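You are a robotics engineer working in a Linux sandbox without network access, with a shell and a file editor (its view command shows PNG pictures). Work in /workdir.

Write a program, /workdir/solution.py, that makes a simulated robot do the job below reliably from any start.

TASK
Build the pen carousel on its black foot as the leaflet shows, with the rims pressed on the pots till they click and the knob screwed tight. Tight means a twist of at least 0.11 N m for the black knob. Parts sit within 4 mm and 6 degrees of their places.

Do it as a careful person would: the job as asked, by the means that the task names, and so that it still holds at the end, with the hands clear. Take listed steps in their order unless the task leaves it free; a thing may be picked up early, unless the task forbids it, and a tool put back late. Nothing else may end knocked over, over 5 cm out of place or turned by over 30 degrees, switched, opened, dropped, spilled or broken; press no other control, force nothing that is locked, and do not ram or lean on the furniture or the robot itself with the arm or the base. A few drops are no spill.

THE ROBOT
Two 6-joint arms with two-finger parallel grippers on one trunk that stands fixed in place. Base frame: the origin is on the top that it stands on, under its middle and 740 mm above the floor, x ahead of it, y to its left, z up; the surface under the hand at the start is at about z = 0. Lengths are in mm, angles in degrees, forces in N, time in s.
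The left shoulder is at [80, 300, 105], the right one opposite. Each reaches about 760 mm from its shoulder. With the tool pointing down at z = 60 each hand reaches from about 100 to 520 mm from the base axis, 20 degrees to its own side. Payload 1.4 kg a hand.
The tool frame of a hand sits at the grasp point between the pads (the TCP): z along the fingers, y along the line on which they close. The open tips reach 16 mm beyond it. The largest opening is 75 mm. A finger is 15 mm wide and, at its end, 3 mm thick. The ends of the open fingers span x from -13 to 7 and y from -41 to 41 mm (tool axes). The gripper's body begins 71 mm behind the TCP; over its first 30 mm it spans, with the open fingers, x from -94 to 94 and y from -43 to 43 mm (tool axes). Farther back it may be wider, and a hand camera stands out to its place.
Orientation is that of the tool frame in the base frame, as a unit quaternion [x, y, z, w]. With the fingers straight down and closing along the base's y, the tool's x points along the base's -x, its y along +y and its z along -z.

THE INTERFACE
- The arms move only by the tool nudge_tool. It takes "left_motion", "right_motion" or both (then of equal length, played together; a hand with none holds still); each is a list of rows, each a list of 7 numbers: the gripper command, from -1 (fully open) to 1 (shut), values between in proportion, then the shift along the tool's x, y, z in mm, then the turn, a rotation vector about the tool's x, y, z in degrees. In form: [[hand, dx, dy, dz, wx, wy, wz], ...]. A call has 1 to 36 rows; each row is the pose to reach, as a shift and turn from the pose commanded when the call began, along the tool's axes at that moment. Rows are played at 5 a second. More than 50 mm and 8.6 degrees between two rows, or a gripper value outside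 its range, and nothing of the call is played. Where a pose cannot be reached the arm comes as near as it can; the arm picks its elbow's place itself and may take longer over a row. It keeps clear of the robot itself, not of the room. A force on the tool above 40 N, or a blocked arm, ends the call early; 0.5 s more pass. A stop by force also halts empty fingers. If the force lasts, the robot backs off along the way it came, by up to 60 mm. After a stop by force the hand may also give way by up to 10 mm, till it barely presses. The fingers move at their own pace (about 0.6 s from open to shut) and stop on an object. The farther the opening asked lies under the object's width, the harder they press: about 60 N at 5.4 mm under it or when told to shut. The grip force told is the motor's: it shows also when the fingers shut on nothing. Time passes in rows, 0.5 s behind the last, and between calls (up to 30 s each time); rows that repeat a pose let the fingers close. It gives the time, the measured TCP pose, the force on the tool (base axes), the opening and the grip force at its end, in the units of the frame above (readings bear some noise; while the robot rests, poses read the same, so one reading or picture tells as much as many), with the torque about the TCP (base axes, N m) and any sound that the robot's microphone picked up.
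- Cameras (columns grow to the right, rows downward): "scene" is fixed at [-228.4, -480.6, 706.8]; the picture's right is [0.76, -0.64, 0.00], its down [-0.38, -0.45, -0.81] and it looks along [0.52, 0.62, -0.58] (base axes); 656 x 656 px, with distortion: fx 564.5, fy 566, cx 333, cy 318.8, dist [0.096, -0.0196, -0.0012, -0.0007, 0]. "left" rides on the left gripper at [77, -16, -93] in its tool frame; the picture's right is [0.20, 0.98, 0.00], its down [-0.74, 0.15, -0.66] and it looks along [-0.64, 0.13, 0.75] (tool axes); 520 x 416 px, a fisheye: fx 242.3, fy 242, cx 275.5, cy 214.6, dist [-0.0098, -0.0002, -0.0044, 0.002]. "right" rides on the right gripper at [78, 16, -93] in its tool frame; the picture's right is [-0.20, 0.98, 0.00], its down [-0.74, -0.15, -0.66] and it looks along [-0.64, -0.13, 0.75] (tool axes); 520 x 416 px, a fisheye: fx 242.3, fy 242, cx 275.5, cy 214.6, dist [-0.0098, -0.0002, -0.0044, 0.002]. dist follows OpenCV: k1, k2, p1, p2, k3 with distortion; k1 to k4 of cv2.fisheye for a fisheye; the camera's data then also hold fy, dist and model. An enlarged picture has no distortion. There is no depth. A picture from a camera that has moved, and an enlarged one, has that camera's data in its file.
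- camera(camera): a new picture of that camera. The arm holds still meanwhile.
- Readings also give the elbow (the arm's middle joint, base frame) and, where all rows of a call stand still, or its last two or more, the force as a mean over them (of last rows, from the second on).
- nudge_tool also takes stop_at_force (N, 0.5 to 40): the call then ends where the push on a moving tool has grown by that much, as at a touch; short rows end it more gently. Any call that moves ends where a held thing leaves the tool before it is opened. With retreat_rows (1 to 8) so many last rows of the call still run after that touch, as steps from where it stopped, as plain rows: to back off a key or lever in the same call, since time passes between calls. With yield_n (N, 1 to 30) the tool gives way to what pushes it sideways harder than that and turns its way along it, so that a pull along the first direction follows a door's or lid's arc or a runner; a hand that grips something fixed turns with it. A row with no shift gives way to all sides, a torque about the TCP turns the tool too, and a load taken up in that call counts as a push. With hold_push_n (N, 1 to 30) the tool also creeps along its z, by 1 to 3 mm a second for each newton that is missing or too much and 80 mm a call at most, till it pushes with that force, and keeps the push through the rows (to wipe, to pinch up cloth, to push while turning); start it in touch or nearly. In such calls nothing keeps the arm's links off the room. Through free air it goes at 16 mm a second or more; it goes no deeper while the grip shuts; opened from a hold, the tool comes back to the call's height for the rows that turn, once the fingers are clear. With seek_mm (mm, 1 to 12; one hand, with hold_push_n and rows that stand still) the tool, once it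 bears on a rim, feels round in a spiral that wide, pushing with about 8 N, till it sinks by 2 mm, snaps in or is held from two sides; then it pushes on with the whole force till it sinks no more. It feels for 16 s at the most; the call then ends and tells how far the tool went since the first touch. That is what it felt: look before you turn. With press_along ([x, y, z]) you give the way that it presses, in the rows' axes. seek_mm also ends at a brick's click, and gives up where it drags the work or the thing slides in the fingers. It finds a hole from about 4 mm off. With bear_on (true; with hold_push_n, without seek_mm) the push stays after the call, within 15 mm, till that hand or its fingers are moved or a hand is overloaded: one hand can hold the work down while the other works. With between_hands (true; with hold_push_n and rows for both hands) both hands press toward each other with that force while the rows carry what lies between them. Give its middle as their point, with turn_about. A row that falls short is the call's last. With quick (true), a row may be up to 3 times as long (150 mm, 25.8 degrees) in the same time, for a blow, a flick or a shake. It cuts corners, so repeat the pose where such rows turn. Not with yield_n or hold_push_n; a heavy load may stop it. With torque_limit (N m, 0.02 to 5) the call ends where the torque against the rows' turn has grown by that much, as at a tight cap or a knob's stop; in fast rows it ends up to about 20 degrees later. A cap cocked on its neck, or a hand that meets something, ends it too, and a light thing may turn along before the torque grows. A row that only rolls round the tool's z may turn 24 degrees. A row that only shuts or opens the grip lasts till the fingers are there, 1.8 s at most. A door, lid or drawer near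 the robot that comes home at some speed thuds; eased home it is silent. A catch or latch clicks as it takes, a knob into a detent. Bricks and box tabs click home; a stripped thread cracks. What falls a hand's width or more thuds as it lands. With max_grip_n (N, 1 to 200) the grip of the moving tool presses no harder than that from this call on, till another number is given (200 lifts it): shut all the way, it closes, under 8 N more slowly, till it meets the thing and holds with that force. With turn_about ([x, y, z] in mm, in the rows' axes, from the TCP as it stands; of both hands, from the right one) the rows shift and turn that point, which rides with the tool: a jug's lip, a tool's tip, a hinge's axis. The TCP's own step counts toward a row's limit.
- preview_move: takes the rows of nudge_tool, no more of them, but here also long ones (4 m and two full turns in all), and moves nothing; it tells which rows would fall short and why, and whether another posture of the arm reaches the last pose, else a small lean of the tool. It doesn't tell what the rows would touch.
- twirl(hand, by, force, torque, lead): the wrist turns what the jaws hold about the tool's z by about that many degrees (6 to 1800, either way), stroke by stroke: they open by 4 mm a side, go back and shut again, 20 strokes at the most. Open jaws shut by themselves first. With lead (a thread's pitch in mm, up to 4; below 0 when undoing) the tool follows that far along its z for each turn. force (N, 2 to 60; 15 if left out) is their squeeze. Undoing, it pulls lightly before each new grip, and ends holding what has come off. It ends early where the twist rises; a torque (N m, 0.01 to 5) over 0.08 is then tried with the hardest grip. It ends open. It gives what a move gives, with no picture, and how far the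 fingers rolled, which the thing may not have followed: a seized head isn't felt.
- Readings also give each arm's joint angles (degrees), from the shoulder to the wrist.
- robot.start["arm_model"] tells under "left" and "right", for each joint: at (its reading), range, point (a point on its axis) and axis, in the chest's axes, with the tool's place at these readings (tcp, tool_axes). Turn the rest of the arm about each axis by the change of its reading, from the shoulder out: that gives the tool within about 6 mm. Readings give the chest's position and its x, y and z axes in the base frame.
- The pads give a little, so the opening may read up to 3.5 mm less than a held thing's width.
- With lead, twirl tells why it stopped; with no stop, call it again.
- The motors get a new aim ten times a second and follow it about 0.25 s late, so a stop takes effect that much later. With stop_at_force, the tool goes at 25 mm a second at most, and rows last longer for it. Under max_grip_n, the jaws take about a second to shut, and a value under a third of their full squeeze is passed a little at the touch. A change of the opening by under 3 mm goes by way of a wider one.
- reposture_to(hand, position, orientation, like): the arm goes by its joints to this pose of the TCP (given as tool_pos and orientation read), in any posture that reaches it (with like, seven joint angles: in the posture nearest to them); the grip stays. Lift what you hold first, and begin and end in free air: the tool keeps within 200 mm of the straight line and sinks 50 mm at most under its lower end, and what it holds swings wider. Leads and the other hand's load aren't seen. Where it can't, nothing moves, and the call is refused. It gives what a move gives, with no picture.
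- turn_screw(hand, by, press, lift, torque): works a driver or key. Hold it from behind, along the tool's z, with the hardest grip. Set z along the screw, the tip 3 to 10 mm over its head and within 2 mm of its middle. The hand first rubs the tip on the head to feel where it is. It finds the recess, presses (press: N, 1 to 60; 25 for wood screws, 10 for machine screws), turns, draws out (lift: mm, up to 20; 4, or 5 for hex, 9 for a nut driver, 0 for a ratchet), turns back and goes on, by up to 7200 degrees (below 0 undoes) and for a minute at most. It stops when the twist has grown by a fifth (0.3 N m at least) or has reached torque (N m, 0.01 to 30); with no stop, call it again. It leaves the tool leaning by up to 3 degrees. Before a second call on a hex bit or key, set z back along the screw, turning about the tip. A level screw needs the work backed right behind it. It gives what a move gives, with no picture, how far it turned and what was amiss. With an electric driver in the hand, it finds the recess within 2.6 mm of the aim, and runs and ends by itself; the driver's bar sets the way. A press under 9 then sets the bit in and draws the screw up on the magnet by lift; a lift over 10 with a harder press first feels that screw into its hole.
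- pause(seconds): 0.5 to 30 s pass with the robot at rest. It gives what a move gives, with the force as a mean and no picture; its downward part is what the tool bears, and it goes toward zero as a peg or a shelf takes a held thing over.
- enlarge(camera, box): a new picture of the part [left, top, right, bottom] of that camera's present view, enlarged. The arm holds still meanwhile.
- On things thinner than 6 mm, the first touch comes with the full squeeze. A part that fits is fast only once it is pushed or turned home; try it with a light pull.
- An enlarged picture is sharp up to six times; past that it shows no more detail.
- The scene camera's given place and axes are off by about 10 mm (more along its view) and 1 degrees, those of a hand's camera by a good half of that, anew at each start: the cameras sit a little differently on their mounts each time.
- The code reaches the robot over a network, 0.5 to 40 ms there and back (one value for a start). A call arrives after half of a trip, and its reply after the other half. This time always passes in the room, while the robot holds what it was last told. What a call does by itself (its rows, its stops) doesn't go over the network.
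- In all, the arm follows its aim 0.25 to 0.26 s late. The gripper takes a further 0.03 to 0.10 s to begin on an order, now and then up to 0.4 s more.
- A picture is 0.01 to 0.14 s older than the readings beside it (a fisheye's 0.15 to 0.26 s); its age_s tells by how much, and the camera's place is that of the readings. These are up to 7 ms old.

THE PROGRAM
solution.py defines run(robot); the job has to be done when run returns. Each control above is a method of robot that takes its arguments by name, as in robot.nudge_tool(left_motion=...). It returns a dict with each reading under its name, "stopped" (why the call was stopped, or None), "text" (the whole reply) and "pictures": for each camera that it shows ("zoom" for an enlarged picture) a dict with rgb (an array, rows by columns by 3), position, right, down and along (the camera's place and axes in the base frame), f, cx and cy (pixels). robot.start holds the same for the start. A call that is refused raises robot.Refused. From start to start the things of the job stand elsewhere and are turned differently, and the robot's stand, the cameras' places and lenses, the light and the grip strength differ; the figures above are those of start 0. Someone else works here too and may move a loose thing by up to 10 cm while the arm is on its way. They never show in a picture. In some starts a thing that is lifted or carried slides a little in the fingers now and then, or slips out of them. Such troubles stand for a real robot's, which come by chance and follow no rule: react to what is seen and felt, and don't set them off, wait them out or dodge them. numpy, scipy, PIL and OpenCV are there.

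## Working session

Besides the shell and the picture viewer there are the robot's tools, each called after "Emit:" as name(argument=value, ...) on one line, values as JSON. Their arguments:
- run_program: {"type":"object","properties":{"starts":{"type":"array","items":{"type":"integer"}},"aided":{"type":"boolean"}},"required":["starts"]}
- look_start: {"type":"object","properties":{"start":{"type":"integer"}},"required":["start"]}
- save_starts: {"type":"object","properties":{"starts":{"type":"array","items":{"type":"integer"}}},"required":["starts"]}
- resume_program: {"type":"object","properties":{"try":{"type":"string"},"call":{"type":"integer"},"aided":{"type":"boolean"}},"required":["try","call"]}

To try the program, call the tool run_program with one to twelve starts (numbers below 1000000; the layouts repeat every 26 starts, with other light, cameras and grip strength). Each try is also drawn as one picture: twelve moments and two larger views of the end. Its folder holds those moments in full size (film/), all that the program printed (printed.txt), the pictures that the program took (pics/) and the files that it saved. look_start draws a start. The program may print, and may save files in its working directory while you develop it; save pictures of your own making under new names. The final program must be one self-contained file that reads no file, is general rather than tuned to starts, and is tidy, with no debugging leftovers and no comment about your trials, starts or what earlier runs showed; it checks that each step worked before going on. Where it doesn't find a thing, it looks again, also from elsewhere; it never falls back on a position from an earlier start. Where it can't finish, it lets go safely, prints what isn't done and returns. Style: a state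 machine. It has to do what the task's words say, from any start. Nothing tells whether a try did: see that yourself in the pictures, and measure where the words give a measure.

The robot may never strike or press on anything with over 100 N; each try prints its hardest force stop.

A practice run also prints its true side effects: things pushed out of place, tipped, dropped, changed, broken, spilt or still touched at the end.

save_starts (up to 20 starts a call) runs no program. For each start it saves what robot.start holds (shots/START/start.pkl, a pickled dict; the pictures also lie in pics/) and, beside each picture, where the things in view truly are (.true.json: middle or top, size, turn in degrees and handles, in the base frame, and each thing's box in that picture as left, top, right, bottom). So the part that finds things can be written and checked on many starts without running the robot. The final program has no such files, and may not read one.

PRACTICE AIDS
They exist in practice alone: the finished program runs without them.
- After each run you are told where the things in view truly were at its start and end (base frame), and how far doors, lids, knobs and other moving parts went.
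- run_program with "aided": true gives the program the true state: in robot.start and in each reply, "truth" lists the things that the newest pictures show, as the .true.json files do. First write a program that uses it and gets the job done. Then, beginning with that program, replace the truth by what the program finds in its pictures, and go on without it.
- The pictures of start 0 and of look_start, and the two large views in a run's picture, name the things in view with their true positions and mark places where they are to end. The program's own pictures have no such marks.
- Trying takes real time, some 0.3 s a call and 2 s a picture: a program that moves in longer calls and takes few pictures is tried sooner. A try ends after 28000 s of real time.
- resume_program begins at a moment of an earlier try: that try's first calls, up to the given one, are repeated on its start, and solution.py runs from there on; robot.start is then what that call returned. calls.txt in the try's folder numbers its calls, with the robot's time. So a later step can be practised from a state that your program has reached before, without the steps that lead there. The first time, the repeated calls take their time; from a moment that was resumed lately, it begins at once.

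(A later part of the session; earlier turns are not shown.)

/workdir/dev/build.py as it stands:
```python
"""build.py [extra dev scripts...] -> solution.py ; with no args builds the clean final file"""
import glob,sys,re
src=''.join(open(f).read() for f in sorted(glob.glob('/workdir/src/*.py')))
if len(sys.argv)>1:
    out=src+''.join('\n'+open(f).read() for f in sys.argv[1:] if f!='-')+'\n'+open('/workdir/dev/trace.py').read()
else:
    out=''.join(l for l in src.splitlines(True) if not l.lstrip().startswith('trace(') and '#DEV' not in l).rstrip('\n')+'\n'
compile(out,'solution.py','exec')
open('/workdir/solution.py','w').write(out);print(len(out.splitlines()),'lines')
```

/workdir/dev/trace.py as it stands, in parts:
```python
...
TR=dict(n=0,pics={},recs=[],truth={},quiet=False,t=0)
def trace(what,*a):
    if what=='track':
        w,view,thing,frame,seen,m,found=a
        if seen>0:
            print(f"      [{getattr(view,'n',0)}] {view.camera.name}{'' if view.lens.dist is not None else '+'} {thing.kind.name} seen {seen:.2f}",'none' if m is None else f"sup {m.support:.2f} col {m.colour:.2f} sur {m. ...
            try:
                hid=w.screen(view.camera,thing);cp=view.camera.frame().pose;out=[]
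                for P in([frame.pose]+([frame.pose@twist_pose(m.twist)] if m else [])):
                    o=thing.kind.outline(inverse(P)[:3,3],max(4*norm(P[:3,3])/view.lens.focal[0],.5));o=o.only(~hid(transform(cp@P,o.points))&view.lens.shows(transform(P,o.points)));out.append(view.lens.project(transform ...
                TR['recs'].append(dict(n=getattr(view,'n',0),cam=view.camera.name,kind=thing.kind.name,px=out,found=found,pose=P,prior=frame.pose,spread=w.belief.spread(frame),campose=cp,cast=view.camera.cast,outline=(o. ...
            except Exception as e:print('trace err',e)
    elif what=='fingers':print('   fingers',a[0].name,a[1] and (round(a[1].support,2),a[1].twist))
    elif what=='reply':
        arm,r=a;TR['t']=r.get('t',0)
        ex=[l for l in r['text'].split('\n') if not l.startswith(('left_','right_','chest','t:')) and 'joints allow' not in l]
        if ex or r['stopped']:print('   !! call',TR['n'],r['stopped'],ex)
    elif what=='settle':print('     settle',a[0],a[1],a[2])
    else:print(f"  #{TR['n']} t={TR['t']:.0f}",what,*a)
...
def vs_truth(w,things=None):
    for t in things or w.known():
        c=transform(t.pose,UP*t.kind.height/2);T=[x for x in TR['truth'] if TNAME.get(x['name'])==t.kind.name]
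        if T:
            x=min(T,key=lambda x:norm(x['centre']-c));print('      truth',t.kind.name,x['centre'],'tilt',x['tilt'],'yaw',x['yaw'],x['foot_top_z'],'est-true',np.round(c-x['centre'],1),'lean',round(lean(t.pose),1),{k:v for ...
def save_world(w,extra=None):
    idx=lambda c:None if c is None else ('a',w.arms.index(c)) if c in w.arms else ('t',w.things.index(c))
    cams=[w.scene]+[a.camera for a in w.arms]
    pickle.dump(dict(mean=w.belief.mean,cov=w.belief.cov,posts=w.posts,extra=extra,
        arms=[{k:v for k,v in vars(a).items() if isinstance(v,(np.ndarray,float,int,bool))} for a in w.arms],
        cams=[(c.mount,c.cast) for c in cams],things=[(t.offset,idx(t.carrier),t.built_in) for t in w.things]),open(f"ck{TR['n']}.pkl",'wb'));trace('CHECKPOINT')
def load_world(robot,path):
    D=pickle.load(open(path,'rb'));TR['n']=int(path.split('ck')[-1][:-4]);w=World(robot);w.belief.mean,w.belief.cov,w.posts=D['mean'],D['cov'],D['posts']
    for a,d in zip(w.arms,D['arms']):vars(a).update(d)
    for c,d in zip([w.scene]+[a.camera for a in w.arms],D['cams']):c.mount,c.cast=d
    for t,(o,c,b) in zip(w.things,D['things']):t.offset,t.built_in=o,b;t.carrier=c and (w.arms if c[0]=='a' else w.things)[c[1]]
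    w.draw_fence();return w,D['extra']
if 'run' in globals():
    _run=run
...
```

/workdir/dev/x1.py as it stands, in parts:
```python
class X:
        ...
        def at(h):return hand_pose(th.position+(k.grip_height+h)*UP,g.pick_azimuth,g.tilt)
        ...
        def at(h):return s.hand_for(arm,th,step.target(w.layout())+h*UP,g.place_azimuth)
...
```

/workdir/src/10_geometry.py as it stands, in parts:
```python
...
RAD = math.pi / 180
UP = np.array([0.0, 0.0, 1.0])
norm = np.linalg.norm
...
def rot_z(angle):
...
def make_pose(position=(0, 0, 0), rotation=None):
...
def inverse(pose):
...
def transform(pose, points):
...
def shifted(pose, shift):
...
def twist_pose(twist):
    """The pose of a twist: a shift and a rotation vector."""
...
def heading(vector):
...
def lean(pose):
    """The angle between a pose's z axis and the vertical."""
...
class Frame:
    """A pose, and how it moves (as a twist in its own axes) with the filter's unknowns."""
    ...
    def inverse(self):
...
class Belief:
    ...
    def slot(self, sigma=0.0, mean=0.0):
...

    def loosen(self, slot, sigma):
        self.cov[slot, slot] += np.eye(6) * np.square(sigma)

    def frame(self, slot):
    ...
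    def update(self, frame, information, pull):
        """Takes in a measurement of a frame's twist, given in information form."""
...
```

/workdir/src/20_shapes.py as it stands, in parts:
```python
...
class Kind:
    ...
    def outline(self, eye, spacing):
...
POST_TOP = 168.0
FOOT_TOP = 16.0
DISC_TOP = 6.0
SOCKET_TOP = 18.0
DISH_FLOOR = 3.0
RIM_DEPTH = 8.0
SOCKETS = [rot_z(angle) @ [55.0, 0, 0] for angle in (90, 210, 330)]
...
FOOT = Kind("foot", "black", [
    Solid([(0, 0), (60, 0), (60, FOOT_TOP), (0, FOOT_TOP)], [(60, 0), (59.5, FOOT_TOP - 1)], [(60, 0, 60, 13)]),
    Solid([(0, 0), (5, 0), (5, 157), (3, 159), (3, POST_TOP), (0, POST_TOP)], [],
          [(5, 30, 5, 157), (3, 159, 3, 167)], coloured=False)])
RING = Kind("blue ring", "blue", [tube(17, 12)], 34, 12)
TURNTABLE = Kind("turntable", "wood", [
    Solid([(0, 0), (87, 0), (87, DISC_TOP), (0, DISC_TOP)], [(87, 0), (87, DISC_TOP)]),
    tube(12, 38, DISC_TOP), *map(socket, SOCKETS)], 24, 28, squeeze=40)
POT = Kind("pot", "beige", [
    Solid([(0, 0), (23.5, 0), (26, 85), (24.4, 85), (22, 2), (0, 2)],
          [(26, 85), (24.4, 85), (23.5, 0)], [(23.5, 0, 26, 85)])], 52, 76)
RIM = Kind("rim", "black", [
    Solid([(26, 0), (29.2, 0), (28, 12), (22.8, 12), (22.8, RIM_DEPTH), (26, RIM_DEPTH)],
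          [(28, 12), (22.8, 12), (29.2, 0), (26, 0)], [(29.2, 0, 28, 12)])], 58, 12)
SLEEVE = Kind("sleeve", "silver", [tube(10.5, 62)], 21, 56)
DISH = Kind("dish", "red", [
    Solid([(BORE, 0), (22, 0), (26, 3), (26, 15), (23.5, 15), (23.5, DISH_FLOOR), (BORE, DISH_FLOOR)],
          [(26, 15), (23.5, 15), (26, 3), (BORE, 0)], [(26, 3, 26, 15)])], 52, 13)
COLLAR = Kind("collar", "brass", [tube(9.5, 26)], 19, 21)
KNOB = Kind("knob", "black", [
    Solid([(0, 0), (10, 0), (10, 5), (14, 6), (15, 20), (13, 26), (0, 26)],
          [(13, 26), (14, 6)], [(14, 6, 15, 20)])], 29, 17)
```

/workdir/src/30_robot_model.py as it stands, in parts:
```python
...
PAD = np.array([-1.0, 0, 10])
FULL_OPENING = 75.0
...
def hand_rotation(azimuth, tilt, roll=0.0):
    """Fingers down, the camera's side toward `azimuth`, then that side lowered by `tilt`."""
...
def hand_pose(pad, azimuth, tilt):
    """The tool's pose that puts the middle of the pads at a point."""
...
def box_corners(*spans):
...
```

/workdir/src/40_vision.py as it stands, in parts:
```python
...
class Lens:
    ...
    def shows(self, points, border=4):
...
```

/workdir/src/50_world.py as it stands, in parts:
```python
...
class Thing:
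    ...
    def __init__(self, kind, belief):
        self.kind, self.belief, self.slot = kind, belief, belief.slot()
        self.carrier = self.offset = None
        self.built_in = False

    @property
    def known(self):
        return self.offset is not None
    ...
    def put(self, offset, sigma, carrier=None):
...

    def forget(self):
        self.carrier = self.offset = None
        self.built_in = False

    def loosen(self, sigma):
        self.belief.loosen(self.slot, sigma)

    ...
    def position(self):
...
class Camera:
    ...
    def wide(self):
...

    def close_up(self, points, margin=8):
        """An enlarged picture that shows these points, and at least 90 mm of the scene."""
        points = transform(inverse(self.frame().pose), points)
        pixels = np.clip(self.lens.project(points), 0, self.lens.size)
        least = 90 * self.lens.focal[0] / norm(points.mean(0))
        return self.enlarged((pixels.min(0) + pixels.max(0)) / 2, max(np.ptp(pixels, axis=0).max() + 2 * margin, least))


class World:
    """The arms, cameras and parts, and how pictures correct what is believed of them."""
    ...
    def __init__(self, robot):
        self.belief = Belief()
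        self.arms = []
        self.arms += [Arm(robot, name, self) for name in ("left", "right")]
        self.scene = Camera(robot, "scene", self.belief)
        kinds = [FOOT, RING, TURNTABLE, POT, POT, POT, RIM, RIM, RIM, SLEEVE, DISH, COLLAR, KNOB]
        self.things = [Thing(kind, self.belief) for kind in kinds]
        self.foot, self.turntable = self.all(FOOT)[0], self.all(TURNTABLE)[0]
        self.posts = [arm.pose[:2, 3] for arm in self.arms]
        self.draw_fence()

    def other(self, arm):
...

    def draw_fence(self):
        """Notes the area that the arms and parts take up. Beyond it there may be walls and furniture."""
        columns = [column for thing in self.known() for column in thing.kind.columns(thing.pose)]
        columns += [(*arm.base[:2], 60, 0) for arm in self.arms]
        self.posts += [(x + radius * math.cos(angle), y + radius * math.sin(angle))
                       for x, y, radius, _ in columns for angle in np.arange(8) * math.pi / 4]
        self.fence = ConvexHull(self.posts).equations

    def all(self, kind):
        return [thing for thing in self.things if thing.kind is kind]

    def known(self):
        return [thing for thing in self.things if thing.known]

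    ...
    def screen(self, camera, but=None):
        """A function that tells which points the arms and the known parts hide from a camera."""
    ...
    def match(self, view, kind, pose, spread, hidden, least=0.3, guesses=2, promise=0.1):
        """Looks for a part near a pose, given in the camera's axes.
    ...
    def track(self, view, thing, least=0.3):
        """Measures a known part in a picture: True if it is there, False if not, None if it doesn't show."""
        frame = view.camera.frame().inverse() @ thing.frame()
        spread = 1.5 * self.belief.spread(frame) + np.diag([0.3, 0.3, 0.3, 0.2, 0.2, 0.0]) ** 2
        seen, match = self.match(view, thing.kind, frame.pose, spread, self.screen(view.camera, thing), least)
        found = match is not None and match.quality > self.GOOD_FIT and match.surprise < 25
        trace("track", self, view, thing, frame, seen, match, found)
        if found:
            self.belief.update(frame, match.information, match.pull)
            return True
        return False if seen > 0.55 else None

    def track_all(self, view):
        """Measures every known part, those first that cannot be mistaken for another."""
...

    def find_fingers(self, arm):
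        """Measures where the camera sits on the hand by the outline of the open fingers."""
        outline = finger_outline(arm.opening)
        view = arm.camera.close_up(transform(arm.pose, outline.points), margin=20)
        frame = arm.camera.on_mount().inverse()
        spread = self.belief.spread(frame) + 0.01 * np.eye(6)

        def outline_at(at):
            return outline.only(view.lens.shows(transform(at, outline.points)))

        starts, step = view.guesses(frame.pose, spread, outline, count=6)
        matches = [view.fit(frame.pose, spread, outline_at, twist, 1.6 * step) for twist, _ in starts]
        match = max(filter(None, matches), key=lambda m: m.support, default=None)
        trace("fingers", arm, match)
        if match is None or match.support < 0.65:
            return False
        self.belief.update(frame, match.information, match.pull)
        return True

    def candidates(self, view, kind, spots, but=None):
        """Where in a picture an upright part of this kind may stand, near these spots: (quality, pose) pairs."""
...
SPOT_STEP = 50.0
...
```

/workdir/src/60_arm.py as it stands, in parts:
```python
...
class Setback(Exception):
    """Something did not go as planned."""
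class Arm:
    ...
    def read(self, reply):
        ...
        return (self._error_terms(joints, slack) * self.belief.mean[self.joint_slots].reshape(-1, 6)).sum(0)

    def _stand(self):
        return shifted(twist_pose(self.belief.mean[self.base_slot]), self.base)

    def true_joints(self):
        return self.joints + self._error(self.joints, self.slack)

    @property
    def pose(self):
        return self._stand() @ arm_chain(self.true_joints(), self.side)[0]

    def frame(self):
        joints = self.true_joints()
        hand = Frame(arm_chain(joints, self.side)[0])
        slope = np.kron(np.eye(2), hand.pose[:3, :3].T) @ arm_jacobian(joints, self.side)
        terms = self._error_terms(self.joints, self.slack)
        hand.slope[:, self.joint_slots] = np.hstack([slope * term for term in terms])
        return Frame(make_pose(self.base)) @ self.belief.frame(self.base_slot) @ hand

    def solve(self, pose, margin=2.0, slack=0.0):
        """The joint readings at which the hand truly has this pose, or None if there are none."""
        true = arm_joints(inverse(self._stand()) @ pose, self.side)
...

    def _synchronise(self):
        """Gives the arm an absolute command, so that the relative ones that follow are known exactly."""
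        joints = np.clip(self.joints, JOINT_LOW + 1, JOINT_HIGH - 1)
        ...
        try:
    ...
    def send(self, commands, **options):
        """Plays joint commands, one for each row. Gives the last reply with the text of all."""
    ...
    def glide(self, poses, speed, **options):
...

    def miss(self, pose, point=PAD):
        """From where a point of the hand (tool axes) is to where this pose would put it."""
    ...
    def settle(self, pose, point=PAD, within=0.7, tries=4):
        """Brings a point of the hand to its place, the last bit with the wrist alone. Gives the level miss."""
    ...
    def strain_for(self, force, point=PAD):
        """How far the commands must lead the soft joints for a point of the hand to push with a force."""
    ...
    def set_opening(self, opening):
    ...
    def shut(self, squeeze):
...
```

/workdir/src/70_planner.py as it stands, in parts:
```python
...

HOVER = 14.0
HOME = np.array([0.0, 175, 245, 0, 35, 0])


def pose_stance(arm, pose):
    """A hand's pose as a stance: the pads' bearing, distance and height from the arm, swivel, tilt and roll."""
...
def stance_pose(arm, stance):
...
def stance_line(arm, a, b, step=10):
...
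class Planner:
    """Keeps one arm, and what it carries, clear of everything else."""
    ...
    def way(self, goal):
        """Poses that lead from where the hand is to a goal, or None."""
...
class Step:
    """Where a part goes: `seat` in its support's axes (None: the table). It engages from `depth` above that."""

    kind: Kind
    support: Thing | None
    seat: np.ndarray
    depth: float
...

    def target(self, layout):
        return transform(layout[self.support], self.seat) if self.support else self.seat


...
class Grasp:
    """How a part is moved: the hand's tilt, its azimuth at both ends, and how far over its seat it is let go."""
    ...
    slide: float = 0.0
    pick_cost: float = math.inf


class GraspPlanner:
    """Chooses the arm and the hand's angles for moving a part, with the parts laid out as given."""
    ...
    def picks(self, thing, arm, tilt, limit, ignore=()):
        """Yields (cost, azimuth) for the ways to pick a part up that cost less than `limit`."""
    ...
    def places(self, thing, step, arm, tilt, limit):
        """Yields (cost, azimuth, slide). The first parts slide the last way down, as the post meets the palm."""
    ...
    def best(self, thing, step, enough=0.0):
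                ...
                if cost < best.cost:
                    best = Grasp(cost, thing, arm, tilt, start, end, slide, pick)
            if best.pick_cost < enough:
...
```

View /tmp/m.png

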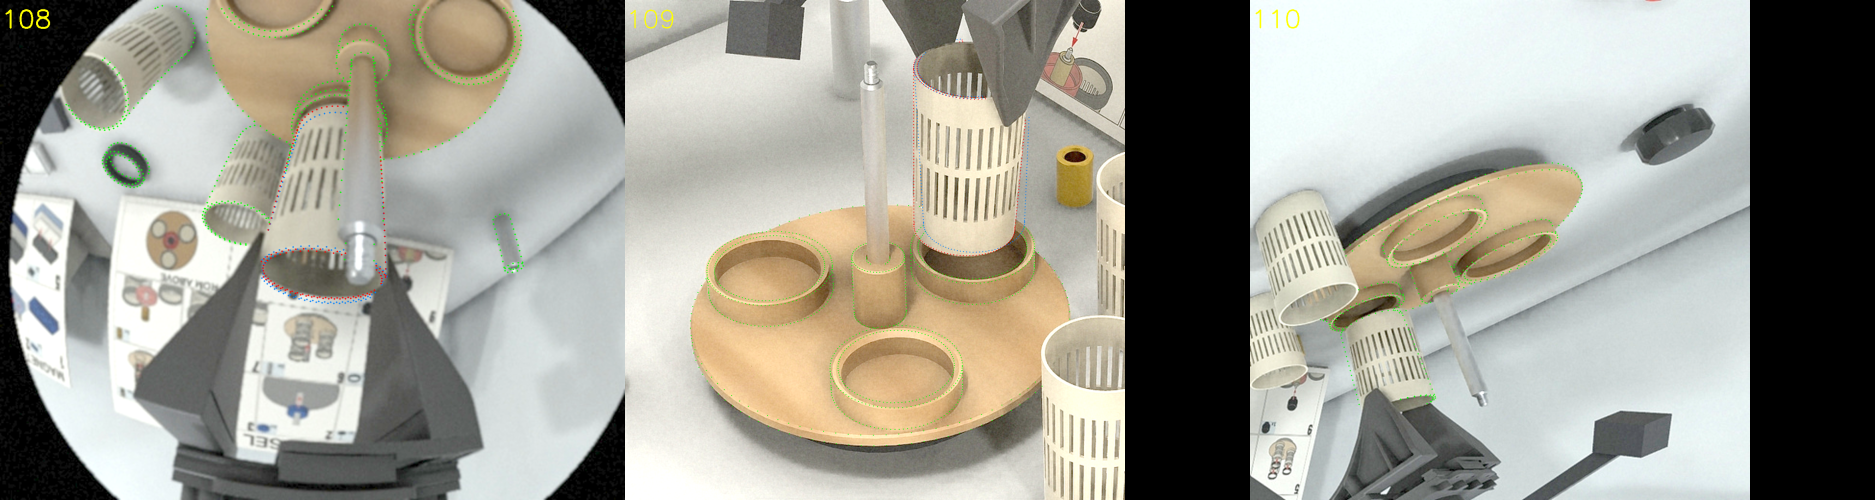

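```bash
cd /workdir && python3 - <<'E'
p='/workdir/src/10_geometry.py';s=open(p).read()
s=s.replace("_carry","carry")
s=s.replace('''    def loosen(self, slot, sigma):
        self.cov[slot, slot] += np.eye(6) * np.square(sigma)
''','''    def loosen(self, slot, sigma, pose=np.eye(4)):
        """Adds doubt to a slot. The sigmas hold in axes in which the slot's own have this pose."""
        root = Frame.carry(np.eye(6) * sigma, pose)
        self.cov[slot, slot] += root @ root.T
''')
open(p,'w').write(s)

p='/workdir/src/50_world.py';s=open(p).read()
s=s.replace('''    def frame(self):
        own = Frame''','''    def may_have_slid(self, amount=1.0):
        """Allows for sliding between the pads, and for turning about the line that joins them."""
        self.offset = self.offset @ twist_pose(self.belief.mean[self.slot])
        self.belief.mean[self.slot] = 0
        self.belief.loosen(self.slot, amount * np.array([2, 0.2, 2, 0.6, 4, 0.6]), shifted(self.offset, -PAD))
        self.loosen([0, 0, 0, 0, 0, 3 * amount * (self.kind is TURNTABLE)])

    def frame(self):
        own = Frame''')
s=s.replace('''        self.carrier = self.offset = None
        self.built_in = False

    @property
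    def known''','''        self.carrier = self.offset = self.last_seen = None
        self.built_in = False
        self.witnesses = set()

    @property
    def known''')
s=s.replace('''    def forget(self):
        self.carrier = self.offset = None
        self.built_in = False
''','''    def forget(self):
        self.last_seen = self.position
        self.carrier = self.offset = None
        self.built_in = False
        self.witnesses = set()
''')
s=s.replace('''            self.belief.update(frame, match.information, match.pull)
            return True
        return False if''','''            self.belief.update(frame, match.information, match.pull)
            thing.witnesses.add(view.camera)
            return True
        return False if''')
s=s.replace('''    def close_up(self''','''    def faces(self, thing):
        return self.lens.shows(transform(inverse(self.frame().pose), thing.corners())).mean() > 0.4

    def close_up(self''')
s=s.replace('''    def find_fingers(self''','''    def exposure(self, camera, thing):
        """The share of a part's outline that a camera can see."""
        eye = camera.frame().pose
        points = transform(thing.pose, thing.kind.outline(transform(inverse(thing.pose), eye[:3, 3]), 5).points)
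        return float(np.mean(camera.lens.shows(transform(inverse(eye), points)) & ~self.screen(camera, thing)(points)))

    def inspect(self, thing, witnesses=1):
        """Takes close-ups of a part until so many cameras have found it. Answers like track."""
        results = []
        for exposure, _, camera in sorted(((self.exposure(c, thing), c.name, c) for c in self.cameras), reverse=True):
            if exposure > 0.3 and results.count(True) < witnesses:
                results.append(self.track(camera.close_up(thing.corners(), 15), thing))
        if results.count(True) >= witnesses or (True in results and False not in results):
            return True
        return False if False in results else None

    def find_fingers(self''')
s=s.replace('''        kinds = [FOOT''','''        self.cameras = [self.scene] + [arm.camera for arm in self.arms]
        kinds = [FOOT''')
a=s.index('    def faces(self');b=s.index('    def close_up(self');s=s[:a]+s[b:]
open(p,'w').write(s)

p='/workdir/src/60_arm.py';s=open(p).read()
s=s.replace("_synchronise","synchronise")
s=s.replace('''    def miss(self''','''    def straight(self, pose, speed, **options):
        return self.glide(stance_line(self, pose_stance(self, self.pose), pose_stance(self, pose), 5), speed, **options)

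    def rise(self, height, speed=12):
        """Goes straight up, as far as that is within reach."""
        poses = [shifted(self.pose, step * UP) for step in np.linspace(0, height, int(height / 5) + 2)[1:]]
        poses = list(itertools.takewhile(lambda pose: self.solve(pose, 0.5) is not None, poses))
        if poses:
            self.glide(poses, speed, free=False)

    def travel(self, pose, ignore=()):
        """Goes to a pose by a free way."""
        load = self.load
        legs = Planner(self.world, self, max(self.opening, self.asked_opening), self.world.layout(), ignore, load).way(pose)
        trace("travel", self.name, pose_stance(self, pose), legs and [len(leg) for leg in legs])
        if legs is None:
            raise Setback(f"the {self.name} arm has no free way")
        if not self.in_step:
            self.synchronise()
        for leg in legs:
            stopped = self.glide(leg, 28 if load else 38)["stopped"]
            self.check_grip()
            if stopped or norm(self.miss(leg[-1])) > 20:
                raise Setback(f"the {self.name} arm was held up on its way")

    @property
    def load(self):
        return next((thing for thing in self.world.things if thing.carrier is self), None)

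    def grips(self, kind):
        return -5 < self.opening - kind.width < 3

    def check_grip(self):
        if self.load and not self.grips(self.load.kind):
            raise Setback(f"the {self.load.kind.name} has slipped out of the fingers")

    def miss(self''')
open(p,'w').write(s)

p='/workdir/src/70_planner.py';s=open(p).read()
s=s.replace('''    pick_cost: float = math.inf
''','''    pick_cost: float = math.inf
    step: Step = None
''').replace("start, end, slide, pick)","start, end, slide, pick, step)")
s=s.replace('''    def target(self, layout):
        return transform(layout[self.support], self.seat) if self.support else self.seat
''','''    @property
    def support(self):
        return self.after and self.after.thing

    def target(self, layout):
        return transform(layout[self.support], self.seat) if self.after else self.seat
''').replace('''    """Where a part goes: `seat` in its support's axes (None: the table). It engages from `depth` above that."""''','''    """Where a part goes: to `seat`, in the axes of the part of an earlier step or (None) of the table.

    It begins to engage `depth` above its seat.
    """''').replace("    support: Thing | None\n","    after: \"Step | None\"\n")
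s=s.rstrip('\n')+'''

    def choose(self, step, things, enough):
        """The grasp for a step. Of like parts, those near the foot go first, as they get harder to reach."""
        grasps = []
        for thing in sorted(things, key=lambda thing: norm(self.layout[thing][:3, 3] - self.world.foot.position)):
            grasps.append(self.best(thing, step, enough))
            if grasps[-1].pick_cost < AWKWARD:
                return grasps[-1]
            grasps[-1].thing = thing
        return min(grasps, key=lambda grasp: grasp.cost)

    def free_spots(self, thing):
        """Spots on the table with room for a part, the roomiest and handiest first."""
        foot = self.world.foot.position
        spots = np.array([foot * [1, 1, 0] + (x, y, 0) for x in range(-300, 301, 25) for y in range(-300, 301, 25)])
        columns = np.array([(0, 0, 60, 0), (*foot[:2], TURNTABLE.radius + 10, 0)]
                           + [(*arm.base[:2], 110, 0) for arm in self.world.arms]
                           + [column for other, pose in self.layout.items() if other is not thing
                              for column in other.kind.columns(pose)])
        room = (cdist(spots[:, :2], columns[:, :2]) - columns[:, 2]).min(1) - thing.kind.radius
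        inside = -(spots[:, :2] @ self.world.ground[:, :2].T + self.world.ground[:, 2]).max(1) - thing.kind.radius
        arm = min(self.world.arms, key=lambda arm: norm(arm.base - foot))
        costs = abs(norm((spots - arm.base)[:, :2], axis=1) - 350) / 100 - np.minimum(room, 60) / 20 - np.minimum(inside, 30) / 30
        chosen = []
        for index in np.argsort(costs):
            if room[index] > 18 and inside[index] > 0 and all(norm(spots[index] - spot) > 40 for spot in chosen):
                chosen.append(spots[index])
        return chosen[:16]

    def set_aside(self, thing, worth):
        """The best way to move a part to a free spot, with `worth(pose)` as the further cost of having it there."""
        best, least = None, math.inf
        for spot in self.free_spots(thing):
            later = worth(make_pose(spot))
            if later < least:
                grasp = self.best(thing, Step(thing.kind, None, spot, 0), enough=1)
                if later + grasp.cost < least:
                    best, least = grasp, later + grasp.cost
                    if least - grasp.pick_cost < 2:
                        break
        return best

    def can_pick(self, thing, ignore=()):
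        return any(next(self.picks(thing, arm, tilt, math.inf, ignore), None)
                   for tilt, arm in itertools.product(self.TILTS, self.world.arms))


def forecast(world, steps):
    """Plays the open steps through in thought. Yields each with its grasp and the layout at its turn."""
    layout = world.layout()
    loose = [thing for thing in layout if not thing.built_in]
    for step in steps:
        things = [thing for thing in loose if thing.kind is step.kind]
        if step.done or not things or step.support is None:
            continue
        grasp = GraspPlanner(world, layout).choose(step, things, enough=1)
        step.thing = grasp.thing
        yield step, grasp, layout
        loose.remove(step.thing)
        layout = {**layout, step.thing: make_pose(step.target(layout), layout[step.thing][:3, :3])}


def next_grasp(world, steps, may_clear):
    """The next move: the leaflet's next step, or first setting aside a part that would be hard to get at."""
    now = GraspPlanner(world, world.layout())
    current = next(step for step in steps if not step.done)
    for step, grasp, layout in forecast(world, steps) if may_clear else ():
        thing = step.thing
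        reach = norm((thing.position - world.foot.position)[:2]) - thing.kind.radius
        crowds = current.kind is TURNTABLE and step is not current and thing.kind.height > 20 and reach < TURNTABLE.radius + 7
        trace("forecast", thing.kind.name, round(grasp.pick_cost, 1), crowds) if crowds or grasp.pick_cost > 1 else 0
        if not crowds and grasp.pick_cost < AWKWARD or (step is current and grasp.cost < math.inf):
            continue
        if now.can_pick(thing):
            movers = [thing]
        else:
            movers = [other for other in now.layout if not other.built_in and other.kind not in (TURNTABLE, current.kind)
                      and other is not thing and norm(other.position - thing.position) < 220 and now.can_pick(thing, [other])]
        for mover in movers:
            def worth(pose):
                cost = GraspPlanner(world, {**layout, mover: pose}).best(thing, step, enough=0.5).pick_cost
                return cost if cost < AWKWARD else math.inf if mover is thing else 3

            aside = now.set_aside(mover, worth)
            if aside and (crowds or aside.pick_cost < grasp.pick_cost - 1):
                return aside
    things = [thing for thing in now.layout if thing.kind is current.kind and not thing.built_in]
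    grasp = now.choose(current, things, enough=0)
    if grasp.cost == math.inf:
        raise Setback(f"no hand can bring the {current.kind.name} to its place")
    return grasp


'''
s=s.replace("HOVER = 14.0\n","HOVER = 14.0\nAWKWARD = 3.0\n")
open(p,'w').write(s)
p='/workdir/src/50_world.py';s=open(p).read()
a=s.index('    def draw_fence(');b=s.index('    def all(self')
s=s[:a]+'''    def draw_fence(self):
        """Notes the ground that the parts take up, and a fence round that and the arms: beyond it may be walls."""
        def ring(columns):
            return [(x + radius * math.cos(angle), y + radius * math.sin(angle))
                    for x, y, radius, _ in columns for angle in np.arange(8) * math.pi / 4]

        self.posts += ring(column for thing in self.known() for column in thing.kind.columns(thing.pose)
                           if len(thing.witnesses) > 1)
        if self.posts:
            self.ground = ConvexHull(self.posts).equations
        self.fence = ConvexHull(self.posts + ring((x, arm.base[1], 60, 0) for arm in self.arms for x in (60, 260))).equations

'''+s[b:]
s=s.replace("self.posts = [arm.pose[:2, 3] for arm in self.arms]","self.posts, self.ground, self.fence = [], None, None")
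open(p,'w').write(s)
E
cat > src/80_scout.py <<'E'
# ---------------------------------------------------------------------------------------------
# Finding the parts
# ---------------------------------------------------------------------------------------------

class Scout:
    """Looks for the parts whose places aren't known, and has each find confirmed by a second camera."""

    TILE = 150.0

    def __init__(self, world):
        self.world = world
        spots = np.array([(x, y, 0) for x in np.arange(0, 800, SPOT_STEP) for y in np.arange(-700, 701, SPOT_STEP)])
        self.spots = spots[cdist(spots, [arm.base for arm in world.arms]).min(1) < 740]
        self.mistakes = []

    def missing(self):
        return [thing for thing in self.world.things if not thing.known]

    def middle(self):
        known = self.world.known()
        return np.mean([thing.position for thing in known], 0) if known else np.array([350.0, 0, 0])

    def home(self, arm):
        """A pose out of the way, from which the hand's camera still sees the foot."""
        foot = self.world.foot
        bearing = heading(foot.position - arm.base) + 35 * arm.side if foot.known else 0
        return stance_pose(arm, np.r_[bearing, HOME[1:]])

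    def go_home(self, arm):
        if norm(arm.miss(self.home(arm))) > 20:
            arm.travel(self.home(arm))

    def _occupied(self, kind, position):
        return (any(norm((thing.position - position)[:2]) < 0.8 * (thing.kind.radius + kind.radius)
                    for thing in self.world.known() if thing.position[2] < kind.height)
                or sum(kind is other and norm(position - place) < 20 for other, place in self.mistakes) > 1)

    def scan(self, view, spots):
        """Takes the best candidates in a picture for the missing parts."""
        kinds = dict.fromkeys(thing.kind for thing in self.missing())
        found = [(quality, kind, pose) for kind in kinds for quality, pose in self.world.candidates(view, kind, spots)]
        for quality, kind, pose in sorted(found, key=lambda item: -item[0]):
            thing = next((thing for thing in self.missing() if thing.kind is kind), None)
            if thing and quality > 0.5 and not self._occupied(kind, pose[:3, 3]):
                trace("found", kind.name, pose[:2, 3], round(quality, 2))
                thing.put(pose, [20, 20, 0.2, 0.15, 0.15, 3 * (kind is TURNTABLE)])
                if not self.world.track(view, thing):
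                    thing.forget()

    def scan_tiles(self, camera, spots):
        """Goes over the spots in enlarged pictures, in their order."""
        spots = spots[camera.lens.shows(transform(inverse(camera.frame().pose), spots))]
        spots = spots[~self.world.screen(camera)(spots + 15 * UP)]
        while len(spots) and self.missing():
            near = spots[norm(spots - spots[0], axis=1) < 1.5 * self.TILE]
            inside = norm(spots - (near.mean(0) + spots[0]) / 2, axis=1) < self.TILE
            corners = (spots[inside, None] + box_corners((-40, 40), (-40, 40), (0, 60))).reshape(-1, 3)
            self.scan(camera.close_up(corners), self.spots[cdist(self.spots, spots[inside]).min(1) < 1.1 * SPOT_STEP])
            spots = spots[~inside]

    def confirm(self):
        """Drops the finds that no second camera bears out."""
        for thing in self.world.known():
            if len(thing.witnesses) < 2 and self.world.inspect(thing, witnesses=2) is False:
                trace("dropped", thing.kind.name, thing.position)
                self.mistakes.append((thing.kind, thing.position))
                thing.forget()
        self.world.draw_fence()

    def around(self, middles, radius):
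        gaps = cdist(self.spots[:, :2], np.array(middles)[:, :2]).min(1)
        return self.spots[np.argsort(gaps)][:np.sum(gaps < radius)]

    def survey(self):
        """Finds the parts in the scene camera, then lets each hand look at them, which calibrates it."""
        world = self.world
        self.scan(world.scene.wide(), self.spots)
        self.scan_tiles(world.scene, self.around([self.middle()], 330 if len(world.known()) > 3 else 900))
        for arm in world.arms:
            bearing = heading(self.middle() - arm.base)
            for stance in ([bearing, *HOME[1:]], [bearing - 12 * arm.side, 200, 215, 20 * arm.side, 22, 0], None):
                arm.travel(stance_pose(arm, stance) if stance else self.home(arm))
                view = arm.camera.wide()
                world.track_all(view)
                self.scan(view, self.around([self.middle()], 400))
        self.confirm()

    def search(self):
        """Looks for missing parts: where they were last, then all round, then from other places."""
        world = self.world
        hints = [thing.last_seen for thing in self.missing() if thing.last_seen is not None]
        for spots in ([self.around(hints, 140)] if hints else []) + [self.around([self.middle()], 380)]:
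            for camera in world.cameras:
                if self.missing():
                    self.scan_tiles(camera, spots)
                    self.confirm()
        for arm in sorted(world.arms, key=lambda arm: norm(arm.base - self.middle())):
            bearing, distance = heading(self.middle() - arm.base), norm(self.middle() - arm.base)
            for turn, reach, swivel in ((0, 175, 0), (-35, 220, 0), (35, 220, 0), (-25, distance, 45), (25, distance, -45)):
                pose = stance_pose(arm, [bearing + turn, min(reach, 400), 235, swivel, 35 if swivel else 25, 0])
                if self.missing() and Planner(world, arm, arm.opening, world.layout()).check(pose)[0] > 20:
                    arm.travel(pose)
                    view = arm.camera.wide()
                    world.track_all(view)
                    self.scan(view, self.spots)
                    self.scan_tiles(world.scene, self.around(hints or [self.middle()], 140 if hints else 330))
                    self.confirm()
        self.mistakes.clear()


E
cat > src/90_builder.py <<'E'
# ---------------------------------------------------------------------------------------------
# The job
# ---------------------------------------------------------------------------------------------

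State = enum.Enum("State", "SURVEY PLAN APPROACH GRIP CARRY LINE_UP INSERT PRESS SCREW RELEASE CHECK RECOVER FINISH END")


def leaflet(foot):
    """The steps of the leaflet."""
    base = Step(FOOT, None, np.zeros(3), 0, foot, done=True)
    steps, height = [], FOOT_TOP
    for kind in (RING, TURNTABLE, SLEEVE, DISH, COLLAR, KNOB):
        steps.append(Step(kind, base, height * UP, POST_TOP - height))
        height += DISH_FLOOR if kind is DISH else kind.height
    pots = [Step(POT, steps[1], place + DISC_TOP * UP, SOCKET_TOP - DISC_TOP) for place in SOCKETS]
    rims = [Step(RIM, pot, (POT.height - RIM_DEPTH) * UP, RIM_DEPTH) for pot in pots]
    return steps[:2] + pots + rims + steps[2:]


class Builder:
    """The state machine. Each state is a method that gives the next state; a Setback leads to RECOVER."""

    def __init__(self, robot):
        self.robot = robot
        self.world = World(robot)
        self.scout = Scout(self.world)
        self.steps = leaflet(self.world.foot)
        self.grasp = self.arm = self.thing = self.step = None
        self.setbacks = self.retries = self.set_aside = 0

    def run(self, state=State.SURVEY):
        while state is not State.END:
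            trace("STATE", state.name, self)
            try:
                state = getattr(self, state.name.lower())()
            except (Setback, self.robot.Refused) as setback:
                print(f"Setback: {setback}")
                self.setbacks += 1
                state = State.END if state is State.FINISH else State.RECOVER if self.setbacks < 10 else State.FINISH

    # Helpers

    def over_part(self, height):
        """The hand's pose for gripping the part, raised by a height."""
        pad = self.thing.position + (self.thing.kind.grip_height + height) * UP
        return hand_pose(pad, self.grasp.pick_azimuth, self.grasp.tilt)

    def over_seat(self, height, turn=0.0):
        """The hand's pose that holds the part upright at a height over its seat, and the part's bottom in tool axes."""
        held = inverse(self.arm.pose) @ self.thing.pose
        x, y, z = held[:3, 2]
        rotation = hand_rotation(self.grasp.place_azimuth + turn, math.asin(-x) / RAD, math.atan2(-y, -z) / RAD)
        return make_pose(self.seat() + height * UP - rotation @ held[:3, 3], rotation), held[:3, 3]

    def seat(self):
        return self.step.target(self.world.layout())

    def look_at_load(self, slid):
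        """Measures how the part sits in the fingers, and where its support is, with all the cameras that can."""
        world, thing, support = self.world, self.thing, self.step.support
        self.arm.check_grip()
        thing.may_have_slid(slid)
        view = self.arm.camera.wide()
        found = [world.track_all(view)[thing]]
        if not found[0]:
            thing.may_have_slid(2.5)
            found.append(world.track(view, thing))
        for camera in (world.scene, world.other(self.arm).camera) if support or not any(found) else ():
            if world.exposure(camera, thing) > 0.3:
                view = camera.close_up(np.vstack([part.corners() for part in (thing, support or thing)]))
                found.append(world.track_all(view)[thing])
        trace("truth", world, [thing, support or thing])
        if not any(found):
            raise Setback(f"the {thing.kind.name} isn't seen in the fingers")

    def check_loose_parts(self, *views):
        """Forgets the loose parts that are no longer where they were."""
        results = [self.world.track_all(view) for view in views]
        for thing in results[0]:
            answers = [result[thing] for result in results]
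            if not thing.built_in and False in answers and True not in answers and self.world.inspect(thing) is False:
                thing.forget()
                raise Setback(f"the {thing.kind.name} is no longer where it was")

    # States

    def survey(self):
        for arm in self.world.arms:
            arm.synchronise()
            arm.asked_opening = FULL_OPENING
            start = pose_stance(arm, arm.pose)
            raised = start + [0, -30, max(0, 160 - start[2]), 0, 10, 0]
            stances = [start, raised, np.r_[raised[:2], HOME[2:]], HOME]
            poses = [pose for a, b in zip(stances, stances[1:]) for pose in stance_line(arm, a, b)]
            arm.glide([pose for pose in poses if arm.solve(pose) is not None], 38)
            if not self.world.find_fingers(arm):
                self.world.find_fingers(arm)
        self.scout.survey()
        return State.PLAN

    def plan(self):
        world = self.world
        current = next((step for step in self.steps if not step.done), None)
        if current is None:
            return State.FINISH
        if self.scout.missing():
            self.scout.search()
        for kind in (FOOT, current.kind):
            if not any(thing.known and (kind is FOOT or not thing.built_in) for thing in world.all(kind)):
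                raise Setback(f"the {kind.name} isn't found")
        world.foot.built_in = True
        self.grasp = grasp = next_grasp(world, self.steps, may_clear=self.set_aside < 8)
        self.arm, self.thing, self.step, self.retries = grasp.arm, grasp.thing, grasp.step, 0
        trace("PLAN", grasp.thing.kind.name, grasp.thing.position[:2], "->", self.seat(), grasp.arm.name, grasp.tilt, grasp.pick_azimuth, grasp.place_azimuth, grasp.slide, round(grasp.pick_cost, 1), round(grasp.cost, 1))
        self.scout.go_home(world.other(self.arm))
        return State.APPROACH

    def approach(self):
        world, arm, thing = self.world, self.arm, self.thing
        arm.asked_opening = min(thing.kind.opening, FULL_OPENING)
        planner = Planner(world, arm, arm.asked_opening, world.layout())
        lookouts = [stance_pose(arm, pose_stance(arm, self.over_part(0)) * [1, 1, 0, 1, 1, 1] + [0, -back, 125, 0, 0, 0])
                    for back in (0, 30, 60)]
        arm.travel(next((pose for pose in lookouts if planner.check(pose)[0] > 10), self.over_part(32)))
        self.check_loose_parts(arm.camera.wide(), world.scene.close_up(np.vstack([t.corners() for t in world.known()])))
        arm.travel(self.over_part(32))
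        if not (world.track_all(arm.camera.wide())[thing] or world.inspect(thing)):
            thing.forget()
            raise Setback(f"the {thing.kind.name} is no longer where it was")
        arm.settle(self.over_part(32), within=2.5, tries=2)
        return State.GRIP

    def grip(self):
        world, arm, thing, kind = self.world, self.arm, self.thing, self.thing.kind
        arm.straight(self.over_part(0), 8, free=False)
        if not (world.track(arm.camera.close_up(thing.corners(), 15), thing) or world.inspect(thing)):
            thing.forget()
            raise Setback(f"the {kind.name} isn't between the fingers")
        if arm.settle(self.over_part(0), within=1.2, tries=3) > 3:
            raise Setback(f"the fingers don't get round the {kind.name}")
        trace("pad", transform(inverse(thing.pose) @ arm.pose, PAD))
        arm.shut(kind.squeeze)
        if not arm.grips(kind):
            thing.forget()
            raise Setback(f"the fingers have missed the {kind.name}")
        held = inverse(arm.pose) @ thing.pose
        held[1, 3] -= transform(held, kind.grip_height * UP)[1]
        thing.put(held, [0.5, 0.5, 0.5, 0.7, 0.7, 0], arm)
        arm.rise(32)
        arm.check_grip()
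        return State.CARRY

    def carry(self):
        self.thing.may_have_slid()
        self.world.track(self.arm.camera.close_up(self.thing.corners(), 15), self.thing)
        trace("truth", self.world, [self.thing])
        self.arm.check_grip()
        self.arm.travel(self.over_seat(self.step.depth + HOVER)[0])
        return State.LINE_UP

    def line_up(self):
        arm, height = self.arm, self.step.depth + 6
        for attempt in range(4):
            self.look_at_load(0.3 if attempt else 1.0)
            miss = arm.miss(*self.over_seat(height))
            if not self.step.support or (norm(miss[:2]) < 0.9 and lean(self.thing.pose) < 2):
                return State.INSERT
            if arm.settle(*self.over_seat(height)) < 0.8 and attempt and norm(miss[:2]) < 2:
                return State.INSERT
        raise Setback(f"the {self.thing.kind.name} doesn't come to rest over its place")

    def insert(self):
        arm, thing, step = self.arm, self.thing, self.step
        last = {RIM: 3.0, KNOB: step.depth - 3}.get(thing.kind, self.grasp.slide + 1) if step.support else 1.0
        for height in [step.depth - 18] * int(step.depth - 18 > last + 8) + [last]:
            pose, bottom = self.over_seat(height)
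            stopped = arm.straight(pose, 4 if height > step.depth - 30 else 7, free=False)["stopped"]
            arm.check_grip()
            trace("down", height, arm.miss(pose, bottom), arm.force)
            if stopped or norm(arm.miss(pose, bottom)) > 5:
                raise Setback(f"the {thing.kind.name} meets something on its way down")
            if height > step.depth - 30 and step.support:
                thing.may_have_slid()
                self.world.track_all(arm.camera.wide())
                off = thing.position - self.seat() - height * UP
                trace("off", off, lean(thing.pose))
                trace("truth", self.world, [thing])
                if norm(off[:2]) > 3.5 or off[2] > 4.5 or lean(thing.pose) > 6:
                    raise Setback(f"the {thing.kind.name} hasn't gone in")
        return {RIM: State.PRESS, KNOB: State.SCREW}.get(thing.kind, State.RELEASE) if step.support else State.RELEASE

    def press(self):
        arm = self.arm
        pose, bottom = self.over_seat(0)
        rest, strain = arm.command, arm.strain_for(-UP, bottom)
        for force in (3, 6, 9, 12, 16, 20, 25):
            reply = arm.send([*np.linspace(arm.command, rest + force * strain, 4)[1:], rest + force * strain])
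            trace("press", force, arm.miss(pose, bottom), arm.force)
            self.world.scene.close_up(self.thing.corners())
            trace("truth", self.world, [self.thing, self.step.support, self.world.turntable])
            if "click" in reply["text"] or norm(arm.miss(pose, bottom)) > 9:
                break
        arm.send([*np.linspace(arm.command, arm.joints + arm.lead.mean(0), 5)[1:]])
        return State.RELEASE

    def screw(self):
        return State.END

    def release(self):
        arm, thing, step = self.arm, self.thing, self.step
        pose = thing.pose
        arm.set_opening(thing.kind.width + 12)
        turns = thing.kind is TURNTABLE
        if step.support:
            yaw = heading((inverse(step.support.pose) @ pose)[:3, 0])
            thing.put(make_pose(step.seat, rot_z(yaw)), [0.5, 0.5, 1, 0.7, 0.7, 4 * turns], step.support)
        else:
            thing.put(make_pose(pose[:3, 3] * [1, 1, 0], rot_z(heading(pose[:3, 0]))), [2, 2, 0.2, 0.15, 0.15, 4 * turns])
        top = max(step.depth + 12, thing.kind.height - thing.kind.grip_height + 24)
        arm.rise(max(self.seat()[2] + top - pose[2, 3], 28), 16)
        return State.CHECK

    def check(self):
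        world, thing, step = self.world, self.thing, self.step
        if step.support:
            world.foot.loosen([0.4, 0.4, 0, 0, 0, 0])
            if world.turntable.built_in:
                world.turntable.loosen([0.1, 0.1, 0, 0.2, 0.2, 2])
        if not (world.track_all(self.arm.camera.wide())[thing] or world.inspect(thing)):
            self.scout.go_home(self.arm)
            if not (world.track_all(self.arm.camera.wide())[thing] or world.inspect(thing)):
                thing.forget()
                raise Setback(f"the {thing.kind.name} isn't in its place")
        trace("truth", world, [thing, world.foot])
        step.thing, step.done, thing.built_in = thing, True, step.support is not None
        self.set_aside += not thing.built_in
        self.setbacks *= not thing.built_in
        return State.PLAN

    def recover(self):
        arm = self.arm
        if arm is None:
            return State.PLAN
        thing = arm.load
        if thing and arm.grips(thing.kind):
            self.retries += 1
            if norm((thing.position - self.seat())[:2]) < 25:
                arm.rise(max(self.seat()[2] + self.step.depth + HOVER - thing.position[2], 5))
            return State.CARRY
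        if thing:
            thing.forget()
        arm.set_opening(max(arm.opening + 10, arm.asked_opening))
        arm.rise(max(125 - arm.pose[2, 3], 30))
        return State.PLAN

    def finish(self):
        for step in self.steps:
            if not step.done:
                print(f"Not done: the {step.kind.name} isn't fitted.")
        for arm in self.world.arms:
            self.scout.go_home(arm)
        return State.END


def run(robot):
    Builder(robot).run()
E
python3 - <<'E'
p='/workdir/dev/trace.py';s=open(p).read()
s=s.replace("""    elif what=='settle':""","""    elif what=='truth':vs_truth(*a)
    elif what=='STATE':
        print(f"#{TR['n']} t={TR['t']:.0f} STATE",a[0]);b=a[1]
        if a[0] in('PLAN','SCREW','PRESS','RECOVER'):
            w=b.world;ti=lambda t:t and w.things.index(t);g=b.grasp
            save_world(w,dict(state=a[0],steps=[(ti(x.thing),x.done) for x in b.steps],wit=[[w.cameras.index(c) for c in t.witnesses] for t in w.things],last=[t.last_seen for t in w.things],
              grasp=g and {**vars(g),'thing':ti(g.thing),'arm':w.arms.index(g.arm),'step':([i for i,x in enumerate(b.steps) if x is g.step] or [g.step.seat])[0]}))
    elif what=='settle':""")
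s=s.replace(";trace('CHECKPOINT')","")
s=s.replace("def load_world(robot,path):","def load_world(robot,path,w=None):").replace("w=World(robot);w.belief","w=w or World(robot);w.belief")
s=s.replace("if 'run' in globals():","""def resume(robot,path):
    n0=TR['n'];b=Builder(robot);n0=TR['n']-n0;w,e=load_world(robot,'/workdir/runs/'+path,b.world);TR['n']+=n0
    for x,(t,d) in zip(b.steps,e['steps']):x.thing,x.done=(None if t is None else w.things[t]),d
    for t,wi,l in zip(w.things,e['wit'],e['last']):t.witnesses={w.cameras[i] for i in wi};t.last_seen=l
    g=e['grasp']
    if g:
        th=w.things[g['thing']];b.grasp=g=Grasp(**{**g,'thing':th,'arm':w.arms[g['arm']],'step':b.steps[g['step']] if isinstance(g['step'],int) else Step(th.kind,None,g['step'],0)});b.arm,b.thing,b.step=g.arm,g.thing,g.step
    return b,State[e['state']]
if 'run' in globals():""")
s=s.replace("""print('      truth',t.kind.name,x['centre'],'tilt',x['tilt'],'yaw',x['yaw'],x['foot_top_z'],'est-true',np.round(c-x['centre'],1),'lean',round(lean(t.pose),1),""","""print('      truth',t.kind.name,*map(int,x['centre']),'tilt',x['tilt'],'yaw',int(x['yaw']),'z',*map(int,x['foot_top_z']),'err',*np.round(c-x['centre'],1),'lean',round(lean(t.pose),1),""")
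open(p,'w').write(s)
E
sed -i 's/^@dataclass\nclass Step/X/' src/70_planner.py
cat > dev/tr.sh <<'E'
#!/bin/bash
# tr.sh run [regex] : condensed trace
f=$(ls -d /workdir/runs/$1*/ | head -1)trace.txt
grep -E "${2:-PLAN |Setback|!!|found|dropped|forecast|Error|Not done|^real}" $f | sed 's/  */ /g; s/\[ /[/g' | cut -c1-${3:-170}
E
chmod +x dev/tr.sh; python3 dev/build.py -
```

```text
2035 lines
```

Emit:
run_program(starts=[0], aided=true)

```text
start 0: the program ran to its end; ended at 630 s after 337 calls; force stops 0; side effects: none; picture: runs/013_start0/film.png
truly, at the start (base frame, mm): blue bearing ring middle [442.0, 318.0, 6.0], turned -170.0 degrees; wooden turntable middle [310.0, 420.0, 19.0], turned -90.0 degrees; long silver sleeve middle [439.0, 423.0, 31.0], turned -17.0 degrees; red clip dish middle [123.0, 133.0, 8.0], turned 106.0 degrees; brass collar middle [462.0, 267.0, 13.0], turned -63.0 degrees; small pen pot middle [235.0, -54.0, 43.0], turned -7.0 degrees; small pen pot middle [314.0, 85.0, 43.0], turned -82.0 degrees; small pen pot middle [416.0, 164.0, 43.0], turned -150.0 degrees; black knob middle [184.0, 291.0, 13.0], turned -152.0 degrees; black pot rim middle [143.0, 21.0, 6.0], turned -146.0 degrees; black pot rim middle [351.0, -3.0, 6.0], turned 98.0 degrees; black pot rim middle [455.0, 6.0, 6.0], turned 81.0 degrees; yellow foam core middle [365.0, -190.0, 7.0], turned -90.0 degrees; carousel foot middle [300.0, 220.0, 84.0], turned -90.0 degrees; white sole plate middle [445.0, -190.0, 9.0], turned -90.0 degrees; eraser shell middle [285.0, -190.0, 10.0], turned -90.0 degrees
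truly, at the end (base frame, mm): wooden turntable middle [300.0, 220.0, 47.0], turned -87.0 degrees; long silver sleeve middle [439.0, 423.0, 31.0], turned -17.0 degrees; red clip dish middle [123.0, 133.0, 8.0], turned 106.0 degrees; brass collar middle [462.0, 267.0, 13.0], turned -63.0 degrees; small pen pot middle [356.0, 223.0, 77.0], turned 56.0 degrees; small pen pot middle [275.0, 172.0, 77.0], turned -3.0 degrees; small pen pot middle [271.0, 267.0, 77.0], turned -176.0 degrees; black knob middle [184.0, 291.0, 13.0], turned -152.0 degrees; black pot rim middle [275.0, 172.0, 117.0], turned -161.0 degrees; black pot rim middle [271.0, 267.0, 117.0], turned 131.0 degrees; black pot rim middle [455.0, 6.0, 6.0], turned 81.0 degrees; round magnet middle [210.0, -230.0, 6.0], turned 90.0 degrees; round magnet middle [210.0, -175.0, 6.0], turned 90.0 degrees; eraser shell middle [285.0, -190.0, 10.0], turned -90.0 degrees; round magnet middle [210.0, -120.0, 6.0], turned 90.0 degrees; carousel foot middle [300.0, 220.0, 84.0], turned -90.0 degrees
Not done: the knob isn't fitted.
  #336 t=606 travel right [ 29.97 175.   245.     0.    35.    -0.  ] [42]
real 849 cpu 282 calls 337 t 629.5
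```

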